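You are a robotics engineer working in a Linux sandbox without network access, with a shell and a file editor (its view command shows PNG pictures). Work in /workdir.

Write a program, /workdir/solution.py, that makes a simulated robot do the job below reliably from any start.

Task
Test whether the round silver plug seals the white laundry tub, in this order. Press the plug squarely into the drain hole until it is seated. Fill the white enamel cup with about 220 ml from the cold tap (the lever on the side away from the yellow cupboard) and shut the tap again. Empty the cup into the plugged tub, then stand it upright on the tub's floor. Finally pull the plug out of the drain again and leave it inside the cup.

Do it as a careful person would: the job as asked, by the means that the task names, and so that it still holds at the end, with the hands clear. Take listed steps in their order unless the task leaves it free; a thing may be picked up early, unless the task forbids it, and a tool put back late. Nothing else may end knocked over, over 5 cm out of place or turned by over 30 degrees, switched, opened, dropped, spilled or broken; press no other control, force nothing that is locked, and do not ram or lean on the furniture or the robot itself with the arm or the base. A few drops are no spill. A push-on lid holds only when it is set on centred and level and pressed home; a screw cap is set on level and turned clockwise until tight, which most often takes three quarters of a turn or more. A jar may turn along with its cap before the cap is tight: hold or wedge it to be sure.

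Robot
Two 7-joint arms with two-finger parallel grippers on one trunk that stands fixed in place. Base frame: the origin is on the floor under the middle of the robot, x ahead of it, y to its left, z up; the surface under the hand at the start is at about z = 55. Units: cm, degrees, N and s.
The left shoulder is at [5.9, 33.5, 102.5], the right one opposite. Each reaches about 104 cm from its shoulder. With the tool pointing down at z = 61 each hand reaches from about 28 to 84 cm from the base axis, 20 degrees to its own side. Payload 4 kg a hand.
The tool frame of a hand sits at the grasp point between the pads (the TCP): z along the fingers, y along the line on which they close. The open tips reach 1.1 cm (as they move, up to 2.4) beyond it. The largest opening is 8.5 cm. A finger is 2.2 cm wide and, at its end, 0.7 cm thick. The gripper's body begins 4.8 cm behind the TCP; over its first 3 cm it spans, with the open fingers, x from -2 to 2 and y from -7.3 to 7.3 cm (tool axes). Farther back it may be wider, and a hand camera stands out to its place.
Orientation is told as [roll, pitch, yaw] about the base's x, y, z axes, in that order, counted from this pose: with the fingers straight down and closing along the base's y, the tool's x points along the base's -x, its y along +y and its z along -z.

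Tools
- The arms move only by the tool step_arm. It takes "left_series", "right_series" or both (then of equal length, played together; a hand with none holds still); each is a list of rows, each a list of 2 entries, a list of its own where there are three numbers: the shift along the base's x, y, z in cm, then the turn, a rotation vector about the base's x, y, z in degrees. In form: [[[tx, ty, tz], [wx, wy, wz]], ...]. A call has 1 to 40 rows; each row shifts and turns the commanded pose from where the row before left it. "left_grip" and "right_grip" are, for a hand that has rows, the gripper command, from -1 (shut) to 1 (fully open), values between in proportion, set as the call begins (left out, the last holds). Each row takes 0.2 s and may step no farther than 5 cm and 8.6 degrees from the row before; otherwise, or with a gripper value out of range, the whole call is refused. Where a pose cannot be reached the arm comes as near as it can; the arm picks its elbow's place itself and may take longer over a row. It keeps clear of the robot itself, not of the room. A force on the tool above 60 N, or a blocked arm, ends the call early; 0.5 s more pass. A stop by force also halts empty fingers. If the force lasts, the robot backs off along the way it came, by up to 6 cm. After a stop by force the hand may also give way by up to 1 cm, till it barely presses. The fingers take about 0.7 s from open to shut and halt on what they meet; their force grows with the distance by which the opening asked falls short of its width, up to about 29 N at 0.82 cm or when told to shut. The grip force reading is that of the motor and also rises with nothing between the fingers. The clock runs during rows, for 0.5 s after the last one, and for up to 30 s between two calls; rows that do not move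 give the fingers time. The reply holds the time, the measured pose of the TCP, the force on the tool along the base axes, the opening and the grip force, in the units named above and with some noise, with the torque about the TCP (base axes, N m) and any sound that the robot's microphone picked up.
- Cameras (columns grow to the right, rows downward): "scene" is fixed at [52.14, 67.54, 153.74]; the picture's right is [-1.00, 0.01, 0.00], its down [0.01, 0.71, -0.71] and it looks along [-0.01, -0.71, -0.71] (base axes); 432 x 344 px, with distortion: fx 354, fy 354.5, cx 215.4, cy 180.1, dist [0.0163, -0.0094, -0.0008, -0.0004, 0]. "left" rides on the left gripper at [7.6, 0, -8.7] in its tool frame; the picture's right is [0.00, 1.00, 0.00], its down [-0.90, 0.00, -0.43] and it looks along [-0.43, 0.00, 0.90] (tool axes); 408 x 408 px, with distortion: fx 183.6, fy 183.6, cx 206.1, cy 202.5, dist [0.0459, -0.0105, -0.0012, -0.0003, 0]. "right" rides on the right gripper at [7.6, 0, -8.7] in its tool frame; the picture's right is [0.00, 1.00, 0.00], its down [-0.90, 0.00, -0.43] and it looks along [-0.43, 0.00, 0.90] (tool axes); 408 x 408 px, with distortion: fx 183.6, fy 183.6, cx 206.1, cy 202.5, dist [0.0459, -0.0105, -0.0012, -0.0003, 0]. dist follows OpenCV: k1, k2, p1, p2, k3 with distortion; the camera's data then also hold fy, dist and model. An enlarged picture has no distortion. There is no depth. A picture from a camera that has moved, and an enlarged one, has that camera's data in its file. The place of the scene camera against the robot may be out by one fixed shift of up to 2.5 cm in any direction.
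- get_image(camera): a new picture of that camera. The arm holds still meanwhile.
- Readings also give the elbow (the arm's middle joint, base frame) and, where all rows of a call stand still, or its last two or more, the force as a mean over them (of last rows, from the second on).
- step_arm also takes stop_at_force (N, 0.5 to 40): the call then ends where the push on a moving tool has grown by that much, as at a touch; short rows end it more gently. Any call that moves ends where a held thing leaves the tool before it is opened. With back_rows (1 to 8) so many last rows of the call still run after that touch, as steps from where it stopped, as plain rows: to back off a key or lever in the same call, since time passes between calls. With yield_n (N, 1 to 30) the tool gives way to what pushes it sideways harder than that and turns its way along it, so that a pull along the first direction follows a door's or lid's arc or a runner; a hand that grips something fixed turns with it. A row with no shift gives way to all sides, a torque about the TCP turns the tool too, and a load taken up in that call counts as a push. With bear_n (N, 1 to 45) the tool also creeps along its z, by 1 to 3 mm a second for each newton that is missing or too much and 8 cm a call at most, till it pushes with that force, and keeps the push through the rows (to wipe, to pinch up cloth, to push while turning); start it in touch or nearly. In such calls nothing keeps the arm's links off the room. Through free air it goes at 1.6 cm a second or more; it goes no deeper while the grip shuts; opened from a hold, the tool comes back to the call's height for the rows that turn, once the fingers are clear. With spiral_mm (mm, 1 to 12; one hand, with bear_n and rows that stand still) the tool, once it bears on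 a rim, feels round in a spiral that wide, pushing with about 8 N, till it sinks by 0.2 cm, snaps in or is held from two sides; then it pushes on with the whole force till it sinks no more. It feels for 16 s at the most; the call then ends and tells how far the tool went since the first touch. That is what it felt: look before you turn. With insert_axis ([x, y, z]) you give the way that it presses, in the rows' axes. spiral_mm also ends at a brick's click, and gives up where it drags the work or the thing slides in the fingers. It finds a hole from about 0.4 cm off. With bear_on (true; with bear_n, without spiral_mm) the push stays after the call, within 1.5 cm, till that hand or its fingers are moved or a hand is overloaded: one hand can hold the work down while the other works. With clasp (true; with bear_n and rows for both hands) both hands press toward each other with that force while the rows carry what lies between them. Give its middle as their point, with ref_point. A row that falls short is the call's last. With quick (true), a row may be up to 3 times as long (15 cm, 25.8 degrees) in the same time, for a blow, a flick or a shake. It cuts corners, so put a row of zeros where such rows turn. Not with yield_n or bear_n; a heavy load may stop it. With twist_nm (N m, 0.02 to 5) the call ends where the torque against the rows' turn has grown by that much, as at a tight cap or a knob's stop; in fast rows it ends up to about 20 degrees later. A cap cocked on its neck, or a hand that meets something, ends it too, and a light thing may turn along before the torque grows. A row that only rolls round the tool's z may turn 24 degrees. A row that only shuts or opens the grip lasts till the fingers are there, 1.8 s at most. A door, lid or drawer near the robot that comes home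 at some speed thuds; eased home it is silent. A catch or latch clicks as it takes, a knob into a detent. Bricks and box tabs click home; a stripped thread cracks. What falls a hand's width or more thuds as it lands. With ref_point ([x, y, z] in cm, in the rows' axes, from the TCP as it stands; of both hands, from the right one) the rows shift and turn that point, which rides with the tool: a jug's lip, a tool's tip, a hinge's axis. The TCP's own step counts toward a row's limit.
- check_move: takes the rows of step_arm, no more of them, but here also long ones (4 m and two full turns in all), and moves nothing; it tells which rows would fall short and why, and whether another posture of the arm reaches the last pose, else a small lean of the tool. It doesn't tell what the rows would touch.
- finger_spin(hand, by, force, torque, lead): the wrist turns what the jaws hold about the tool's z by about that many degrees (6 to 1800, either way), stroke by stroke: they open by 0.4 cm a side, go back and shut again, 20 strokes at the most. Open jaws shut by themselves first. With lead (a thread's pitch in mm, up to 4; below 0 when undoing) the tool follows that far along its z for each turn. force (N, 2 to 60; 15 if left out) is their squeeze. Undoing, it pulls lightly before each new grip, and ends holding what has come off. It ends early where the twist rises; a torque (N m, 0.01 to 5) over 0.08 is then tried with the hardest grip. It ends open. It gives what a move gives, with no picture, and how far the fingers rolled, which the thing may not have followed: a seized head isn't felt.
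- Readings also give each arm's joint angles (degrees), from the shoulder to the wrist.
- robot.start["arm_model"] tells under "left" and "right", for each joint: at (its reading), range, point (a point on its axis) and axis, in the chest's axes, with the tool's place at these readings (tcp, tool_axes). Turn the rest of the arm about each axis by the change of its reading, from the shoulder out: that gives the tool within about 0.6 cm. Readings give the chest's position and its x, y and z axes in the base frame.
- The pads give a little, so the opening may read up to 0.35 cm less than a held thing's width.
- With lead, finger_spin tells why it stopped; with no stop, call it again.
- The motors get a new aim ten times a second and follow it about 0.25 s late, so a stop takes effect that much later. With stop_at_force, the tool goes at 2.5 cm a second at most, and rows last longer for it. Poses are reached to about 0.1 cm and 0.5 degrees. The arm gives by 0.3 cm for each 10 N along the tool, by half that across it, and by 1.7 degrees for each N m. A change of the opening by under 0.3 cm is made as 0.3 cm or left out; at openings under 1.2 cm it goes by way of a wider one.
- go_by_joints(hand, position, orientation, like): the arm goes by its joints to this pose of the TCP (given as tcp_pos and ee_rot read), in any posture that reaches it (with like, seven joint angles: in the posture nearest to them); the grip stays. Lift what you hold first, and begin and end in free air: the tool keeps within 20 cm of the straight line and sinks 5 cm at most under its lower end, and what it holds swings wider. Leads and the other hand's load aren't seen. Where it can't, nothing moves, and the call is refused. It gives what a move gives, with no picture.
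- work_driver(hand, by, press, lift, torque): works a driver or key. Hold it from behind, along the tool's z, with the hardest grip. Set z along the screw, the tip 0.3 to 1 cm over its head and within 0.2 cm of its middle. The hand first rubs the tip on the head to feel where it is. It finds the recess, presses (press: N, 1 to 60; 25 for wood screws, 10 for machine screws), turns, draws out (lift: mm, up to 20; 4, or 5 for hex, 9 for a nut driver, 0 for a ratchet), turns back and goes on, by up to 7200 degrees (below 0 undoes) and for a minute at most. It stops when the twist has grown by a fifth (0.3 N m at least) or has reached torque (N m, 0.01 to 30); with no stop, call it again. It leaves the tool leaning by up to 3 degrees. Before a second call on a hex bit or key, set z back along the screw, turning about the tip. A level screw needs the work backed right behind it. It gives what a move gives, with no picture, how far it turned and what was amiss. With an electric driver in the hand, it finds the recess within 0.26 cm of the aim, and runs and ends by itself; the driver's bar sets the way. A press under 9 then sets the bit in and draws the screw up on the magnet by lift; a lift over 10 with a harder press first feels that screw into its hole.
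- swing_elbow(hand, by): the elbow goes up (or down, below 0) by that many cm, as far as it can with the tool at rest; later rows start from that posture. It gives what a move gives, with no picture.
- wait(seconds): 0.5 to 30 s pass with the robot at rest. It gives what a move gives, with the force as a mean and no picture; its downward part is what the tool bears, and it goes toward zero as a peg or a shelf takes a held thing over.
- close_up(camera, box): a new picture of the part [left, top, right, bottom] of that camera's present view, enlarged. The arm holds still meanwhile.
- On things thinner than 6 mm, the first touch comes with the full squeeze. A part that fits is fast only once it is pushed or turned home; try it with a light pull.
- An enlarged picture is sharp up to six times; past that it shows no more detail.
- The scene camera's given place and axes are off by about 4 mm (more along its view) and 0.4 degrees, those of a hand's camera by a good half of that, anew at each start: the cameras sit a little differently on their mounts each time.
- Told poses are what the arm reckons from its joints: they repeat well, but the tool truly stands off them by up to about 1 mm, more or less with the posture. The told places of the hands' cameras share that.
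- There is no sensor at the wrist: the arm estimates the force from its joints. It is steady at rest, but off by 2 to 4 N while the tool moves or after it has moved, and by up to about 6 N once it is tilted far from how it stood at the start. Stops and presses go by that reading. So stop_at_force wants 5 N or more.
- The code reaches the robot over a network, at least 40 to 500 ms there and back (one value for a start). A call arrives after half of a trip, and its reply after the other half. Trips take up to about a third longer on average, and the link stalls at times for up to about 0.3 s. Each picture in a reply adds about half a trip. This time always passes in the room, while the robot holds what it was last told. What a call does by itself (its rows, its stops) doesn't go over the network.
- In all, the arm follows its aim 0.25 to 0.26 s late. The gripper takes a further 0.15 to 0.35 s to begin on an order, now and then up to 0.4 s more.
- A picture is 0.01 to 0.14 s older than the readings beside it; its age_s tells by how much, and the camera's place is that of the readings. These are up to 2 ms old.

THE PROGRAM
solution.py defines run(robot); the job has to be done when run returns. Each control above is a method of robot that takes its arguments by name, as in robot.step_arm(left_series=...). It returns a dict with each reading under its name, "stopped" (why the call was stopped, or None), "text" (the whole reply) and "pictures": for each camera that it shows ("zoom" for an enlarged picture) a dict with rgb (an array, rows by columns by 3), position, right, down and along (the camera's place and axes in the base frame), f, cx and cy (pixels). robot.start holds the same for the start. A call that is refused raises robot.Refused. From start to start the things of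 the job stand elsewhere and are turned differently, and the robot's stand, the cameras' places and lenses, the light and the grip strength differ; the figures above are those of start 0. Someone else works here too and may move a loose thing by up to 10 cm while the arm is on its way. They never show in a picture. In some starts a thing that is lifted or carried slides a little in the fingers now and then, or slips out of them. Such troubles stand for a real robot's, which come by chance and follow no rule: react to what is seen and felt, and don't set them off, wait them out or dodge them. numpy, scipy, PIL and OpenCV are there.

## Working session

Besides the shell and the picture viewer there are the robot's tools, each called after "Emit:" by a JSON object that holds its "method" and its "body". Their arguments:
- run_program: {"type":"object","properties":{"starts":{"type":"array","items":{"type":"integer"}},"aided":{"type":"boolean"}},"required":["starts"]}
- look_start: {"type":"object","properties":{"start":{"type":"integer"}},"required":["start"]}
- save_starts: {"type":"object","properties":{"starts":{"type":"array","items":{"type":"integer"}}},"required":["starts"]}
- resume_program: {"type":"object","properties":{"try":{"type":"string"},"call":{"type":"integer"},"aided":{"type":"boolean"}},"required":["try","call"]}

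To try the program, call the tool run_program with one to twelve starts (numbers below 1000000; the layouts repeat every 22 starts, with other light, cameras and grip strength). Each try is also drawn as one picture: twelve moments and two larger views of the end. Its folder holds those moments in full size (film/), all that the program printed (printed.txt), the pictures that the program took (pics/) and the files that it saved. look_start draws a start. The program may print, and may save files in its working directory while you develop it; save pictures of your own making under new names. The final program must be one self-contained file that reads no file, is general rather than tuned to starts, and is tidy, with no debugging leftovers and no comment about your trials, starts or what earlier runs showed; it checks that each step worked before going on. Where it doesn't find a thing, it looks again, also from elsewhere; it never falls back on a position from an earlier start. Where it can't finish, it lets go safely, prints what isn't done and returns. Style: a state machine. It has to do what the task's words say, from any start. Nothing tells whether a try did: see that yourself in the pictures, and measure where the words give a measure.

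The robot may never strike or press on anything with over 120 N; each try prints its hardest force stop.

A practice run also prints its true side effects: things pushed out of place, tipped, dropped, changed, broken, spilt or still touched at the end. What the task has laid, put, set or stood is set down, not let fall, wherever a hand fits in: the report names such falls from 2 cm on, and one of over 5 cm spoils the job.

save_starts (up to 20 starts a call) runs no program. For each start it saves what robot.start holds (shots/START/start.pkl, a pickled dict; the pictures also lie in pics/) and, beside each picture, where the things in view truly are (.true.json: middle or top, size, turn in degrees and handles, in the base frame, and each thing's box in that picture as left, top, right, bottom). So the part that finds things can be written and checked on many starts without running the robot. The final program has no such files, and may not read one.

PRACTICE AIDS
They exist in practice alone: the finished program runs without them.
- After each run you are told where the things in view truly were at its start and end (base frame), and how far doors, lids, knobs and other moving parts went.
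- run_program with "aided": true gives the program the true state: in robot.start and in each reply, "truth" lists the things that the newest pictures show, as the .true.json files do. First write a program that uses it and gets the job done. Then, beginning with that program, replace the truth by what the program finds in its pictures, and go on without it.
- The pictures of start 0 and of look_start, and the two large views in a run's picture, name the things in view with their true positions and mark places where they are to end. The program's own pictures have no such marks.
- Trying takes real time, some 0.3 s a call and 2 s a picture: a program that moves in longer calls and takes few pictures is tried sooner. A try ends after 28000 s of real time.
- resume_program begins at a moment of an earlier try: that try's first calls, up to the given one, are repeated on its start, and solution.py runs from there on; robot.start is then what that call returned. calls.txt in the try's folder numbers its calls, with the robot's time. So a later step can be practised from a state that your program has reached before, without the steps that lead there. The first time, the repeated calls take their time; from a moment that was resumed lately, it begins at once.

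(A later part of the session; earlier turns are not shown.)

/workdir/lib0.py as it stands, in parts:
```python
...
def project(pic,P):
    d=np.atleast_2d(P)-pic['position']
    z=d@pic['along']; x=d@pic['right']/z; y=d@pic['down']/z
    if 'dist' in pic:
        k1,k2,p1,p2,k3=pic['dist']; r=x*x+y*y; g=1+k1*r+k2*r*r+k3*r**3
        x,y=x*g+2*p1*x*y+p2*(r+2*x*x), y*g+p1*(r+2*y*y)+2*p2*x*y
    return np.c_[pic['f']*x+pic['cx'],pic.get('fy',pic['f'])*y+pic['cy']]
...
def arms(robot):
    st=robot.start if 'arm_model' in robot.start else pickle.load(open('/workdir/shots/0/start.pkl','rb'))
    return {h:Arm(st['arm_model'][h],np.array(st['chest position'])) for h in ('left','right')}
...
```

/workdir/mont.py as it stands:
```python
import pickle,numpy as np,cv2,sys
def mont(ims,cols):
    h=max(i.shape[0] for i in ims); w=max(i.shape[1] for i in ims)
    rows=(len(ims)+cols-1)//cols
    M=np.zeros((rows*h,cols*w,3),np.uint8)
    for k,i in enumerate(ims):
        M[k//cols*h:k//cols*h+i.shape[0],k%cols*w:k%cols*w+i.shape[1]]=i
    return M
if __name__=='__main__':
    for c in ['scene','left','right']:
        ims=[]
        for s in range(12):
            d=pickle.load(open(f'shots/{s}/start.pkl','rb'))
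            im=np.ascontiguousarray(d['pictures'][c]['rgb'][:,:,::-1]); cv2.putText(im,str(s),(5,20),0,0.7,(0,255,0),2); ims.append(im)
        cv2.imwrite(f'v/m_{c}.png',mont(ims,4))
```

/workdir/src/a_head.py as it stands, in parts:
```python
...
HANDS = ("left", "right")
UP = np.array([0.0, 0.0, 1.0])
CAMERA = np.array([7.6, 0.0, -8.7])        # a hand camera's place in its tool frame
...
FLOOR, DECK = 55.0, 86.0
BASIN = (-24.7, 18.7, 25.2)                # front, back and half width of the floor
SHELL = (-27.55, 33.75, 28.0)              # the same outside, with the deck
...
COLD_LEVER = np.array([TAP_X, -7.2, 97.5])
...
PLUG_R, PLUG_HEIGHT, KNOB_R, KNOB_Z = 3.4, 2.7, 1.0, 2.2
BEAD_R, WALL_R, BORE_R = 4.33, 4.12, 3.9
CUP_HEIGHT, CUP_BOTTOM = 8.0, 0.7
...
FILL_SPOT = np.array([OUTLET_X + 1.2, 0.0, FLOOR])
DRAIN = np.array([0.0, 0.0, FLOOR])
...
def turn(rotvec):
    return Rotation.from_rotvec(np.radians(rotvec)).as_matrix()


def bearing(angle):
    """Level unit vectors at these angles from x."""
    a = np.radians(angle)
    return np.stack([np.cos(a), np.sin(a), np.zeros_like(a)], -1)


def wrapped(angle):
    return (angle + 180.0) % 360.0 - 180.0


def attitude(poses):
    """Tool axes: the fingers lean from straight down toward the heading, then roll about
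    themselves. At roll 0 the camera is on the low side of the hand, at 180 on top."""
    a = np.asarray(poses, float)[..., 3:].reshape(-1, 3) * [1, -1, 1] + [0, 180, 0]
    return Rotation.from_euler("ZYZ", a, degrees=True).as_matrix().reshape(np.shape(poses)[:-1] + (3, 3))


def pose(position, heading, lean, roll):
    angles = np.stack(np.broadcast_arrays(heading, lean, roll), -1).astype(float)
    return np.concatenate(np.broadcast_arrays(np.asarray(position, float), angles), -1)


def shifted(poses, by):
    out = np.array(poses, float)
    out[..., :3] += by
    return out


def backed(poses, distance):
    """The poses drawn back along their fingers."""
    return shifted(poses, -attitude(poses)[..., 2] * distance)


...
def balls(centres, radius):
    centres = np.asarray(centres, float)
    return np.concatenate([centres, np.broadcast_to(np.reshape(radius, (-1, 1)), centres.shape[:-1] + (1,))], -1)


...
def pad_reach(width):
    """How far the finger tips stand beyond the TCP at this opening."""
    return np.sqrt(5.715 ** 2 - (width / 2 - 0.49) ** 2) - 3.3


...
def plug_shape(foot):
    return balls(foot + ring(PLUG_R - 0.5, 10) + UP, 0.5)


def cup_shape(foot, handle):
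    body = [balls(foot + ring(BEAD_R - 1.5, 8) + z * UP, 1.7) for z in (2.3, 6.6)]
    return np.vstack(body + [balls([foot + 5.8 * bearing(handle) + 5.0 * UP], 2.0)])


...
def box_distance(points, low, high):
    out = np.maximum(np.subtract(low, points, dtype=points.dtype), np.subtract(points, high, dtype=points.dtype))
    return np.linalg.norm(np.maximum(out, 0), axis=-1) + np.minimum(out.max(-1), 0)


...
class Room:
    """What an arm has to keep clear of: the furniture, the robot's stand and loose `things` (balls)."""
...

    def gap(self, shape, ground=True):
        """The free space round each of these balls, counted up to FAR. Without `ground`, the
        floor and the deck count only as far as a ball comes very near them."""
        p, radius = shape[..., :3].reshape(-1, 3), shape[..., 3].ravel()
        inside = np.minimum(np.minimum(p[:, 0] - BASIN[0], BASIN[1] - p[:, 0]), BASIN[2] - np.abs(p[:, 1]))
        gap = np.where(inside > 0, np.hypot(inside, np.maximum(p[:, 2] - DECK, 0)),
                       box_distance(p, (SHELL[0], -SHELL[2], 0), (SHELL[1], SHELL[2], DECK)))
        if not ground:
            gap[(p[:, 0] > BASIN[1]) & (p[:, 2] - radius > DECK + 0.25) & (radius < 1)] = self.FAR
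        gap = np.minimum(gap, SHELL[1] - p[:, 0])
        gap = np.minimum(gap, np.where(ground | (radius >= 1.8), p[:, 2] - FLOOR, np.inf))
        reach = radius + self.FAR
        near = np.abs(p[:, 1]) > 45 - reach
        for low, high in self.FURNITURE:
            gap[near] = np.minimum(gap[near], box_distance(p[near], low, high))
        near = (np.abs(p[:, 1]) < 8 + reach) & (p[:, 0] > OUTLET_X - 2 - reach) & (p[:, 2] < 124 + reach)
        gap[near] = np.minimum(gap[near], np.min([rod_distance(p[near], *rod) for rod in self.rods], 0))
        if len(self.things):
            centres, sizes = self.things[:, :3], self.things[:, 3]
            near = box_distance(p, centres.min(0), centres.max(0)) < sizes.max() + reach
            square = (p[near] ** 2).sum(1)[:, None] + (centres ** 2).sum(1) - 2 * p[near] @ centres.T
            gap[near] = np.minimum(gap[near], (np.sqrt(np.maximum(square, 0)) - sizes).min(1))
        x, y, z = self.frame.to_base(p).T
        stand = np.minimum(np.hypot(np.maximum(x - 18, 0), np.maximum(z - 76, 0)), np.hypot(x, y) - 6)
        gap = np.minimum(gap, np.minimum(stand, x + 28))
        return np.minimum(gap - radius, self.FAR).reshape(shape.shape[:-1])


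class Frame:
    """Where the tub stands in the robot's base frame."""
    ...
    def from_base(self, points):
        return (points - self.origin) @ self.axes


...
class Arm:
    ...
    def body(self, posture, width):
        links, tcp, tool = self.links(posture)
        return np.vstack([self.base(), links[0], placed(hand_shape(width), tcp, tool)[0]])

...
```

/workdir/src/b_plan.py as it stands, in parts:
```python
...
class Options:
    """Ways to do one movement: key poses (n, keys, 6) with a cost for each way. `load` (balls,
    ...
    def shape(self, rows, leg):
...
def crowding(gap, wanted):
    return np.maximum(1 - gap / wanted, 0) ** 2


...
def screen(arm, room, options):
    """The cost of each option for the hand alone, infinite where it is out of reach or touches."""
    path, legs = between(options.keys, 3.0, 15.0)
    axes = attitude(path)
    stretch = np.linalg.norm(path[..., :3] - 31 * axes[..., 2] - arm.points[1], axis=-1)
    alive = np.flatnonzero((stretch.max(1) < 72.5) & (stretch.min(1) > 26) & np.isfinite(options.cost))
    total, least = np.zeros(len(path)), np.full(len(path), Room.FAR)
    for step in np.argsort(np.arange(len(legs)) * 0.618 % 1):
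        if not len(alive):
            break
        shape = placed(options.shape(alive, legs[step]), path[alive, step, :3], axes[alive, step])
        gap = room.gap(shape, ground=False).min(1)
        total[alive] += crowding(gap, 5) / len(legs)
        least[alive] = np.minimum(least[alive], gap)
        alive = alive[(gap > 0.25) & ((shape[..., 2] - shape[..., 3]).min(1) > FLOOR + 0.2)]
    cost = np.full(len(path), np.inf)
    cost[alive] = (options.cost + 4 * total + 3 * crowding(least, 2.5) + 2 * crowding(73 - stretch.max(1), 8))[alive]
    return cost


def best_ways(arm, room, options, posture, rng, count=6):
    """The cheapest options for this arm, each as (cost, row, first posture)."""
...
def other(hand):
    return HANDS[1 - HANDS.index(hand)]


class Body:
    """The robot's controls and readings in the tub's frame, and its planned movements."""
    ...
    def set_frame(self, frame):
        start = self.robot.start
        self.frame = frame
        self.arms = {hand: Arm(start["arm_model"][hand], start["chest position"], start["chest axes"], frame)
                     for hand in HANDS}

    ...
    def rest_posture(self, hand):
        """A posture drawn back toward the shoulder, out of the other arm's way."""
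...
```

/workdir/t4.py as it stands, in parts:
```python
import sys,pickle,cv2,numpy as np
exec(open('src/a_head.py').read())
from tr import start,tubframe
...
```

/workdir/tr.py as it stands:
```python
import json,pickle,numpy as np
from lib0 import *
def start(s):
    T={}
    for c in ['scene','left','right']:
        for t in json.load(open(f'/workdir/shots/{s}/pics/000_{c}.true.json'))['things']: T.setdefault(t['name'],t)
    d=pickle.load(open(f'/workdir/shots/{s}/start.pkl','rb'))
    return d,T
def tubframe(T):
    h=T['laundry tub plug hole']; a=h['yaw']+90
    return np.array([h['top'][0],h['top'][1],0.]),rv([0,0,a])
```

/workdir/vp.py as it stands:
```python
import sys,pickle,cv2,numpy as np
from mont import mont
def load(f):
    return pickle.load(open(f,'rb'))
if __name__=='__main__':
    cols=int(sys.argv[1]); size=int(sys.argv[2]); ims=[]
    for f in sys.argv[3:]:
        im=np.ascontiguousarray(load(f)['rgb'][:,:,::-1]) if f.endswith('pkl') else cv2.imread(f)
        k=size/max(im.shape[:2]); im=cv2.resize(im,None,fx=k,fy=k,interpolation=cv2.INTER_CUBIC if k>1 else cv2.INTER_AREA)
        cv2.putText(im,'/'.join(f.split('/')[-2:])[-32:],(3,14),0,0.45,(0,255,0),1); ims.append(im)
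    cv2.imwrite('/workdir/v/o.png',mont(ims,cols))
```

```bash
cd /workdir/src; python3 - <<'E'
s=open('a_head.py').read()
a=s.index("    def gap(self, shape, ground=True):"); b=s.index("        reach = radius + self.FAR")
s=s[:a]+'''    def gap(self, shape, headroom=1.0):
        """The free space round each of these balls, counted up to FAR. Heights are known better
        than places, so the space over the floor and the deck may count `headroom` times."""
        p, radius = shape[..., :3].reshape(-1, 3), shape[..., 3].ravel()
        inside = np.minimum(np.minimum(p[:, 0] - BASIN[0], BASIN[1] - p[:, 0]), BASIN[2] - np.abs(p[:, 1]))
        shell = box_distance(p, (SHELL[0], -SHELL[2], 0), (SHELL[1], SHELL[2], DECK))
        gap = np.where(inside > 0, np.hypot(inside, np.maximum(p[:, 2] - DECK, 0)), shell)
        gap = np.where((shell < p[:, 2] - DECK + 1e-6) & (inside <= 0), radius + (shell - radius) * headroom, gap)
        gap = np.minimum(np.minimum(gap, SHELL[1] - p[:, 0]), radius + (p[:, 2] - FLOOR - radius) * headroom)
'''+s[b:]
open('a_head.py','w').write(s)
s=open('b_plan.py').read()
s=s.replace("gap = room.gap(shape, ground=False).min(1)","gap = room.gap(shape, headroom=4).min(1)")
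s=s.replace("alive = alive[(gap > 0.25) & ((shape[..., 2] - shape[..., 3]).min(1) > FLOOR + 0.2)]","alive = alive[gap > 0.25]")
open('b_plan.py','w').write(s)
E
cat > c_moves.py <<'E'


# ---------------------------------------------------------------- the movements of the job

WAYS = 4000             # options drawn for each movement
PLUG_OPENING, CUP_OPENING, LEVER_OPENING = 3.8, 3.0, 4.0
LEVER_ANGLE = 6.5       # opens the tap to a thin, straight stream


def level(vectors):
    return vectors * [1, 1, 0]


def scatter(rng, low, high):
    return rng.uniform(low, high, (WAYS,) + np.shape(low))


def at_height(poses, z):
    out = np.array(poses, float)
    out[..., 2] = z
    return out


def path_length(keys):
    return sum(np.linalg.norm((b - a)[:, :3], axis=1) for a, b in zip(keys, keys[1:]))


def view_options(rng, target, room, distance, slant, spread):
    """Poses from which a hand's camera sees `spread` cm round the target, clear of its own fingers."""
    distance, slant = scatter(rng, *distance), scatter(rng, *slant)
    line = attitude(pose(target, scatter(rng, -180, 180), slant, scatter(rng, -180, 180)))
    axes, camera = line @ turn([0, 10, 0]), target - line[..., 2] * distance[:, None]
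    heading, lean, roll = Rotation.from_matrix(axes).as_euler("ZYZ", degrees=True).T
    part = np.linspace(0.1, 0.75, 12)[:, None]
    sight = balls(camera[:, None] + (target - camera)[:, None] * part, spread * part)
    blocked = room.gap(sight, headroom=100).min(1) < 0.5
    return Options([pose(camera - axes @ CAMERA, heading, 180 - lean, roll)], np.where(blocked, np.inf, 0), 1.5)


def knob_grasps(rng, foot, leans, depth):
    heading, lean, roll = scatter(rng, -180, 180), scatter(rng, *leans), rng.choice([0, 180], WAYS)
    return backed(pose(foot + KNOB_Z * UP, heading, lean, roll), depth)


def view_slant(poses):
    """How far from straight down a hand's camera looks at what lies ahead of the fingers."""
    return np.abs(poses[:, 4] + 22 * np.cos(np.radians(poses[:, 5])))


def plug_options(rng, foot, goal, leans=(0, 52)):
    """Keys: look, grasp, lifted, drawn out, two on the way, over the goal, set down, look."""
    grasp = knob_grasps(rng, foot, leans, 1.6)
    lifted = shifted(grasp, 0.9 * UP)
    down = shifted(grasp, goal - foot)
    down[:, 3] += rng.normal(0, 50, WAYS).clip(-110, 110)
    over = shifted(down, 6 * UP)
    if foot[2] > goal[2] + 10:
        out = shifted(lifted, 1.5 * UP - bearing(grasp[:, 3]) * scatter(rng, 2, 7)[:, None])
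        high, low = (0.7 * grasp + 0.3 * down), (0.2 * grasp + 0.8 * down)
        high[:, :3] = np.c_[scatter(rng, [0, -17], [12, 17]), out[:, 2]]
        low[:, :3] = high[:, :3] * [0.5, 0.8, 0] + scatter(rng, FLOOR + 12, FLOOR + 20)[:, None] * UP
    else:
        out = shifted(lifted, rng.choice([2, 9], WAYS)[:, None] * UP)
        high, low = out, at_height(over, out[:, 2])
    keys = [backed(grasp, 11), grasp, lifted, out, high, low, over, down, backed(down, 11)]
    cost = (grasp[:, 4] / 35) ** 2 + (view_slant(grasp) / 60) ** 2 + path_length(keys) / 40
    return Options(keys, cost + np.abs(down[:, 3] - grasp[:, 3]) / 120, PLUG_OPENING, plug_shape(foot), 1, 7)


def press_options(rng, foot):
    """Keys: over the knob, and on it with the shut finger tips."""
    lean = scatter(rng, 0, 10) * (scatter(rng, 0, 1) < 0.5)
    on = backed(pose(foot + PLUG_HEIGHT * UP, scatter(rng, -180, 180), lean, rng.choice([0, 180], WAYS)), pad_reach(0))
    return Options([shifted(on, 10 * UP), on], lean / 3, 0.0)


def stow_options(rng, foot, cup_foot):
    """Keys: look, grasp, lifted, over the cup."""
    grasp = knob_grasps(rng, foot, (0, 4), 1.9)
    lifted = shifted(grasp, (CUP_HEIGHT + 1.5) * UP)
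    over = shifted(lifted, level(cup_foot - foot))
    over[:, 3] += rng.normal(0, 20, WAYS)
    cost = grasp[:, 4] / 4 + np.abs(over[:, 3] - grasp[:, 3]) / 120
    return Options([backed(grasp, 11), grasp, lifted, over], cost, PLUG_OPENING, plug_shape(foot), 1, 3)


def wall_grasps(rng, foot, handle, leans):
    """Grasps astride the cup's wall, the side of the cup that each takes, and what each costs.
    The part of the pads that is under the rim is centred where the wall runs along them."""
    side, lean = scatter(rng, -180, 180), scatter(rng, *leans)
    heading = side + rng.choice([-90, 90], WAYS)
    slope = np.radians(lean)
    depth = 3.1 - 1.5 * np.sin(slope)
    ahead = 0.5 * depth * np.tan(slope)
    tips = foot + (WALL_R - 0.2 - 0.4 * np.sin(slope))[:, None] * bearing(side) + ahead[:, None] * bearing(heading)
    grasp = backed(pose(tips + (CUP_HEIGHT - depth)[:, None] * UP, heading, lean, rng.choice([0, 180], WAYS)), pad_reach(1))
    apart = np.abs(wrapped(side - handle))
    return grasp, side, np.where(apart < 55 + lean / 3, np.inf, crowding(apart, 130) * 4 + (view_slant(grasp) / 60) ** 2)


def moved_round(grasp, foot, goal, angle):
    """The grasp on a thing that has been taken from `foot` to `goal` and turned by `angle`."""
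    out = grasp.copy()
    out[:, :3] = goal + Rotation.from_rotvec(np.radians(angle)[:, None] * UP).apply(grasp[:, :3] - foot)
    out[:, 3] += angle
    return out


def above(grasp):
    return shifted(backed(grasp, 4), 6 * UP)


def carry_options(rng, foot, handle, goal):
    """Keys: look, over the wall, grasp, lifted, on the way, over the goal, set down, clear, look."""
    grasp, side, cost = wall_grasps(rng, foot, handle, (0, 30))
    angle = rng.normal(0, 60, WAYS).clip(-150, 150)
    down = moved_round(grasp, foot, goal - 0.3 * bearing(side + angle), angle)
    lift = scatter(rng, 2, 4.5)[:, None] * UP
    way = shifted((grasp + down) / 2, lift + level(rng.normal(0, 5, (WAYS, 3))))
    keys = [above(grasp), shifted(grasp, 4.5 * UP), grasp, shifted(grasp, lift), way,
            shifted(down, lift), down, shifted(down, 4.5 * UP), above(down)]
    cost += (grasp[:, 4] / 25) ** 2 + path_length(keys) / 30 + np.abs(angle) / 150
    cost += 6 * crowding(np.abs(wrapped(handle + angle - 180)), 120)
    return Options(keys, cost, CUP_OPENING, cup_shape(foot, handle), 2, 6)


def pour_options(rng, foot, handle):
    """Keys: look, over the wall, grasp, lifted, ready, tipped, ready, over its place, set down, clear, look.
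    The cup is taken with leaning fingers, so that half a roll of the hand tips it past level."""
    grasp, side, cost = wall_grasps(rng, foot, handle, (36, 44))
    angle = rng.normal(0, 35, WAYS)
    spot = scatter(rng, [-14, -16, FLOOR + 2], [12, 16, FLOOR + 25])
    ready = moved_round(grasp, foot, spot, angle)
    tipped = ready.copy()
    tipped[:, 4] = 115 - grasp[:, 4]
    tipped[:, 5] += 180 * np.sign(np.sin(np.radians(side - grasp[:, 3])))
    stand = DRAIN + scatter(rng, 11.5, 16)[:, None] * bearing(scatter(rng, 70, 290))
    turned = angle + rng.normal(0, 25, WAYS)
    down = moved_round(grasp, foot, stand, turned)
    lift = 4.5 * UP
    keys = [above(grasp), shifted(grasp, lift), grasp, shifted(grasp, lift), ready, tipped, ready,
            shifted(down, lift), down, shifted(down, lift), above(down)]
    toward_drain = np.degrees(np.arctan2(-stand[:, 1], -stand[:, 0]))
    cost += (spot[:, 2] - FLOOR) / 8 + path_length(keys) / 60 + 3 * crowding(np.abs(wrapped(handle + turned - toward_drain)), 70)
    return Options(keys, cost, CUP_OPENING, cup_shape(foot, handle), 2, 8)


def lever_options(rng):
    """Keys: look, and grasp on the cold lever from the front."""
    heading, lean = scatter(rng, -12, 32), scatter(rng, 55, 92)
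    grasp = backed(pose(COLD_LEVER, heading, lean, rng.choice([0, 180], WAYS)), scatter(rng, 0.6, 1.2)[:, None])
    return Options([backed(grasp, 8), grasp], (heading / 25) ** 2 + ((lean - 80) / 30) ** 2, LEVER_OPENING)
E
cd /workdir; cat > build.py <<'E'
import glob
src=''.join(open(f).read() for f in sorted(glob.glob('/workdir/src/[a-z]_*.py')))
open('/workdir/sol.py','w').write(src)
E
python3 build.py; cat > t5.py <<'E'
import sys,time
from sol import *
from tr import start
class Fake:
    class Refused(Exception): pass
def mk(s):
    d,T=start(s); r=Fake(); r.start=d; b=Body(r)
    h=T['laundry tub plug hole']; b.set_frame(Frame(h['top'][0],h['top'][1],h['yaw']+90))
    plug=b.frame.from_base(np.array(T['plug']['centre'])); plug[2]=DECK
    c=T['mixing cup']; hd=c['yaw']-b.frame.angle; cup=b.frame.from_base(np.array(c['centre']))-1.6*bearing(hd); cup[2]=FLOOR
    return b,plug,cup,hd
def test(b,name,opt,things,water=False):
    out=[]; t=time.time()
    for hand in HANDS:
        room=Room(b.frame,[*things,b.arms[other(hand)].body(b.rest_posture(other(hand)),4.)],water)
        c=screen(b.arms[hand],room,opt)
        w=best_ways(b.arms[hand],room,opt,b.rest_posture(hand),b.rng)
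        k=opt.keys[w[0][1],min(1,opt.keys.shape[1]-1)] if w else None
        out.append('%s n=%d '%(hand[0],np.isfinite(c).sum())+('%.1f %s q%s'%(w[0][0],k[3:].round().astype(int).tolist(),w[0][2].round().astype(int).tolist()) if w else '--'))
    print('  %-6s %.1fs'%(name,time.time()-t),' | '.join(out),flush=True)
if __name__=='__main__':
  for s in map(int,sys.argv[1:]):
    b,plug,cup,hd=mk(s); print(s,plug.round(1),cup.round(1),hd,[b.rest_posture(h).round() for h in HANDS])
    test(b,'plug',plug_options(b.rng,plug,DRAIN),[cup_shape(cup,hd)])
    test(b,'press',press_options(b.rng,DRAIN),[cup_shape(cup,hd)])
    test(b,'carry',carry_options(b.rng,cup,hd,FILL_SPOT),[plug_shape(DRAIN)])
    test(b,'lever',lever_options(b.rng),[],True)
    test(b,'pour',pour_options(b.rng,FILL_SPOT,30),[plug_shape(DRAIN)])
    test(b,'stow',stow_options(b.rng,DRAIN,DRAIN+[-12,0,0]),[cup_shape(DRAIN+[-12,0,0],90)])
E
export OMP_NUM_THREADS=1; python3 t5.py 0 1 10 21
```

```text
0 [26.3 10.1 86. ] [  8.6 -10.4  55. ] -158.0 [array([-31., -19., -10., 106.,  -3.,  92., 109.]), array([-24., -20.,  -2., 108.,  -1.,  92.,  87.])]
  plug   2.8s l n=89 6.7 [-42, 28, 0] q[29, 43, 42, 67, -52, 63, -120] | r n=0 --
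  press  4.3s l n=4000 2.2 [8, 0, 0] q[25, 60, -20, 81, 25, 43, 118] | r n=4000 2.2 [-33, 0, 0] q[25, 60, -19, 81, 25, 43, 93]
  carry  6.4s l n=558 4.2 [-20, 25, 180] q[29, 59, -20, 86, 67, 26, -75] | r n=635 4.3 [-7, 18, 180] q[14, 58, -31, 91, 67, 40, -92]
  lever  1.7s l n=2741 3.5 [13, 80, 0] q[45, 60, -21, 72, 109, 78, 53] | r n=3016 3.5 [13, 80, 180] q[9, 45, -24, 119, -17, -67, 22]
  pour   4.8s l n=115 6.3 [6, 44, 180] q[26, 73, -45, 94, -67, -71, 45] | r n=123 5.5 [35, 37, 0] q[52, 57, 27, 112, 36, -29, 132]
  stow   11.5s l n=4000 2.8 [-12, 2, 0] q[17, 63, -36, 83, 47, 47, 122] | r n=4000 2.9 [-2, 1, 180] q[33, 58, -7, 83, 11, 39, -47]
1 [25.6 19.2 86. ] [  4.2 -14.   55. ] 72.0 [array([-23., -21.,   1., 110.,   0.,  91., -83.]), array([-44., -19., -15., 108.,  -5.,  90.,  59.])]
  plug   4.8s l n=317 3.5 [-44, 21, 180] q[-10, 30, -32, 84, 27, 52, -30] | r n=60 6.5 [2, 30, 180] q[26, 62, -62, 41, 59, 66, -16]
  press  3.7s l n=3244 4.0 [17, 0, 180] q[37, 77, 12, 34, -13, 70, -92] | r n=4000 2.3 [-105, 0, 0] q[17, 69, -20, 58, 22, 57, 84]
  carry  3.1s l n=15 6.5 [-74, 29, 180] q[37, 74, 0, 45, 7, 33, -12] | r n=375 3.4 [-70, 22, 180] q[16, 64, -11, 66, 41, 41, -74]
  lever  0.7s l n=0 -- | r n=1947 3.6 [11, 85, 0] q[-4, 66, -24, 68, -103, 43, -37]
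  pour   4.0s l n=49 6.7 [-40, 42, 180] q[62, 70, 37, 80, 2, 10, -62] | r n=93 5.0 [-37, 43, 180] q[14, 67, -31, 95, 127, 43, -128]
  stow   10.1s l n=2799 4.0 [-38, 3, 180] q[30, 74, -16, 42, 19, 63, -50] | r n=4000 3.0 [-13, 1, 180] q[19, 66, -12, 61, 14, 52, 0]
10 [23.8 14.7 86. ] [-20.7 -12.6  55. ] 29.0 [array([ -32.,  -20.,   -4.,  109.,   -1.,   91., -127.]), array([ 41., -26.,  31., 109.,  13.,  93.,  18.])]
  plug   3.5s l n=178 3.8 [-44, 21, 180] q[13, 40, 1, 61, 5, 59, -15] | r n=20 9.9 [-23, 38, 180] q[30, 58, -42, 45, 60, 56, -45]
  press  1.9s l n=18 6.1 [-74, 10, 180] q[35, 78, 15, 33, -17, 61, 4] | r n=3401 3.6 [-6, 0, 180] q[30, 79, 33, 33, -34, 73, 27]
  carry  0.8s l n=0 -- | r n=0 --
  lever  0.5s l n=0 -- | r n=620 5.2 [4, 81, 0] q[21, 68, 30, 57, -130, 56, -63]
  pour   3.8s l n=35 9.5 [-48, 44, 0] q[45, 68, 16, 74, 74, 12, 70] | r n=62 7.4 [-60, 43, 180] q[41, 68, 9, 70, 62, 29, -108]
  stow   5.0s l n=0 -- | r n=3484 3.6 [1, 4, 180] q[27, 73, 19, 45, -23, 62, 35]
21 [24.2 17.4 86. ] [-1.1  8.5 55. ] -166.0 [array([ -11.,  -21.,    7.,  110.,    3.,   91., -134.]), array([ 31., -24.,  27., 109.,  11.,  92.,  69.])]
  plug   3.0s l n=42 6.3 [17, 22, 180] q[-15, 16, 13, 101, 20, 61, -88] | r n=0 --
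  press  2.1s l n=4000 2.6 [-86, 0, 0] q[6, 55, 25, 97, -36, 37, -145] | r n=0 --
  carry  6.0s l n=1163 4.9 [52, 19, 180] q[34, 80, 78, 92, -61, 77, -90] | r n=0 --
  lever  0.7s l n=2292 3.3 [13, 83, 180] q[15, 69, 32, 57, 50, 85, -117] | r n=0 --
  pour   2.6s l n=84 7.2 [-34, 41, 180] q[29, 60, 33, 118, -49, -13, -21] | r n=0 --
  stow   5.7s l n=4000 2.8 [-22, 1, 180] q[-3, 52, 9, 98, -12, 30, -49] | r n=0 --
```

```bash
cd /workdir; python3 vp.py 4 440 runs/013_start3/w{0,1,2,4,7,10,14,19}.pkl; python3 -c "
import pickle
p=pickle.load(open('/workdir/runs/013_start3/w0.pkl','rb'));print({k:v for k,v in p.items() if k!='rgb'})"
```

```text
{'position': array([48.51, 14.22, 97.98]), 'right': array([ 0.742 ,  0.6703, -0.0056]), 'down': array([ 0.5798, -0.6375,  0.5074]), 'along': array([ 0.3366, -0.3798, -0.8616]), 'f': 1103.3, 'cx': 210.5, 'cy': 140.9, 'age_s': 0.036}
```

View /workdir/v/o.png

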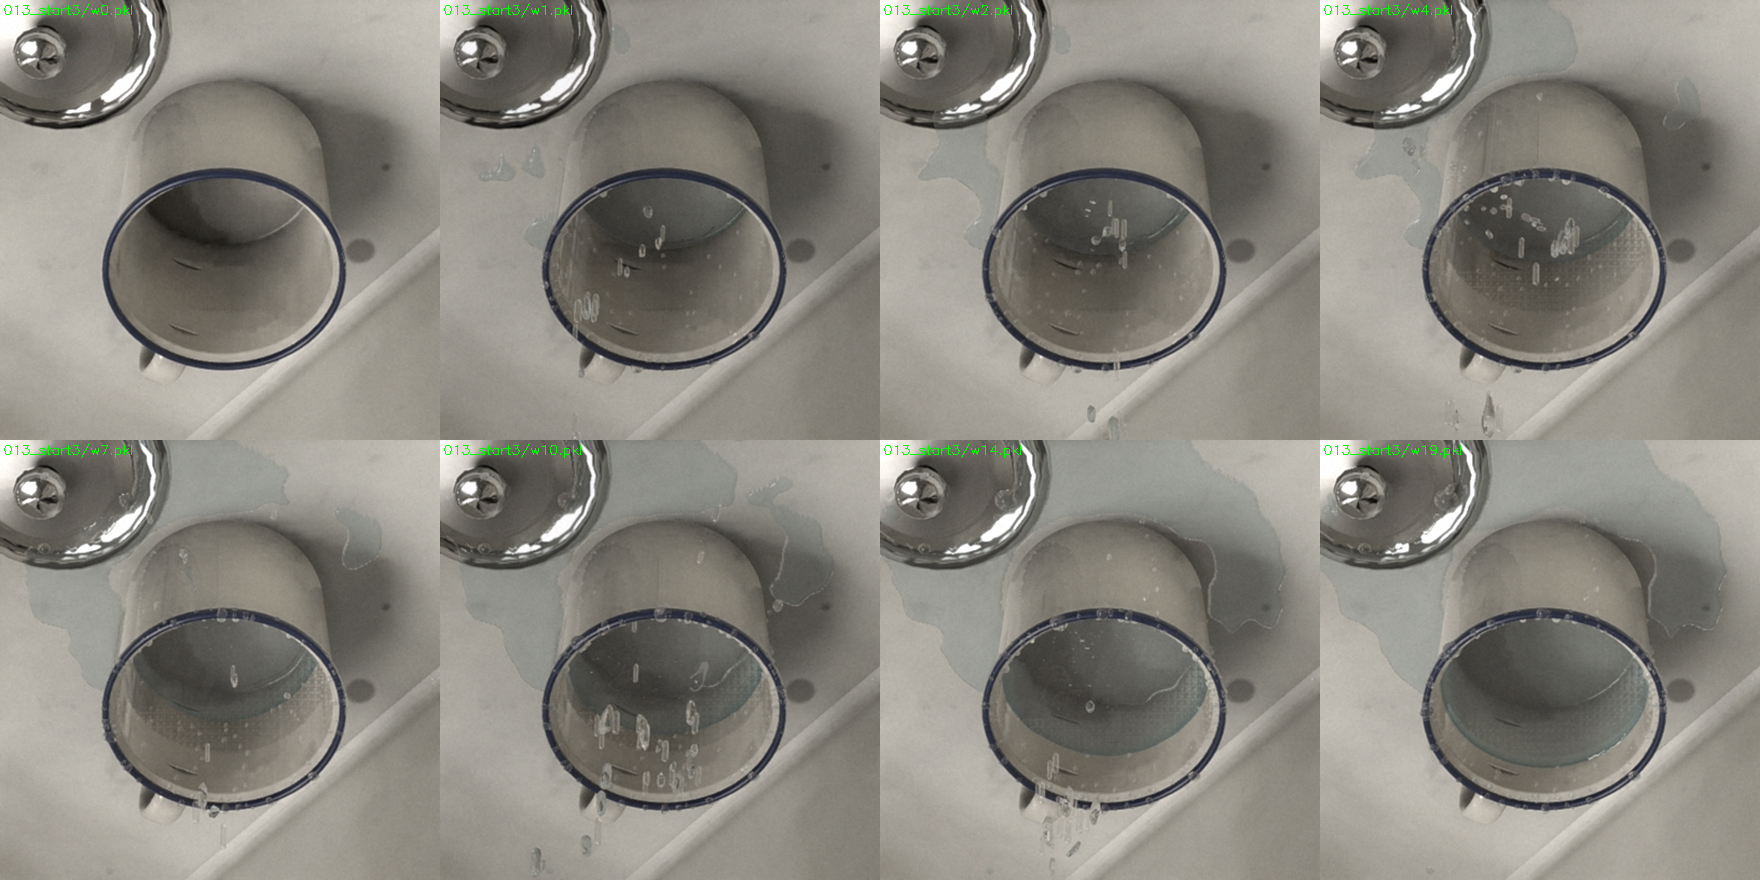

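```bash
cd /workdir; cat > t6.py <<'E'
import pickle,cv2,numpy as np
from lib0 import *
from scipy.ndimage import map_coordinates
from scipy.optimize import least_squares
def samp(p,P):
    uv=project(p,P.reshape(-1,3)); return np.stack([map_coordinates(p['rgb'][...,c].astype(float),[uv[:,1],uv[:,0]],order=1) for c in range(3)],-1).reshape(P.shape)
def backp(p,uv,z):
    uv=np.atleast_2d(uv).astype(float)
    d=p['along']+np.outer((uv[:,0]-p['cx'])/p['f'],p['right'])+np.outer((uv[:,1]-p['cy'])/p['f'],p['down'])
    return p['position']+d*((z-p['position'][2])/d[:,2])[:,None]
p=pickle.load(open('runs/013_start3/w0.pkl','rb'));im=p['rgb'].astype(float)
m=(im[...,2]-im[...,0]>15); ys,xs=np.nonzero(m); P=backp(p,np.c_[xs,ys],62.95)
f=least_squares(lambda c:np.hypot(P[:,0]-c[0],P[:,1]-c[1])-c[2],[65,-5,4],loss='cauchy',f_scale=.2).x; print(f)
far=np.arctan2(*(f[:2]-p['position'][:2])[::-1]); a=far+np.radians(np.arange(-60,61,2.)); z=np.arange(63,54.9,-0.05)
P=np.stack([f[0]+3.9*np.cos(a)+0*z[:,None],f[1]+3.9*np.sin(a)+0*z[:,None],z[:,None]+0*a],-1)
ims=[];prof=[]
for k in range(20):
    p=pickle.load(open(f'runs/013_start3/w{k}.pkl','rb')); s=samp(p,P)+3
    c=np.log((s[...,1]+s[...,2])/2/s[...,0]); pr=np.median(c,1); prof.append(pr)
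    g=np.zeros((len(z),30,3),np.uint8); 
    for i,v in enumerate(pr): g[i,int(np.clip(10+v*120,0,29))]=255
    ims.append(np.hstack([s[...,::-1].clip(0,255).astype(np.uint8),g]))
    d=np.array([pr[i+1:i+7].mean()-pr[i-6:i].mean() for i in range(10,len(z)-7)]); i=d.argmax()
    print(k,round(z[i+10]-55.7,2),round(d[i],3))
cv2.imwrite('v/o.png',cv2.resize(np.vstack([np.hstack(ims[:10]),np.hstack(ims[10:])]),None,fx=2,fy=2))
E
python3 t6.py
```

```text
[65.57729417 -5.17271792  4.32139377]
0 -0.25 0.016
1 0.1 0.045
2 0.5 0.058
3 0.85 0.069
4 1.1 0.06
5 1.4 0.062
6 1.8 0.069
7 2.3 0.066
8 2.6 0.067
9 2.8 0.073
10 3.3 0.063
11 3.6 0.076
12 4.05 0.068
13 4.6 0.079
14 4.7 0.082
15 5.35 0.087
16 5.45 0.099
17 5.45 0.098
18 5.45 0.096
19 5.45 0.099
```

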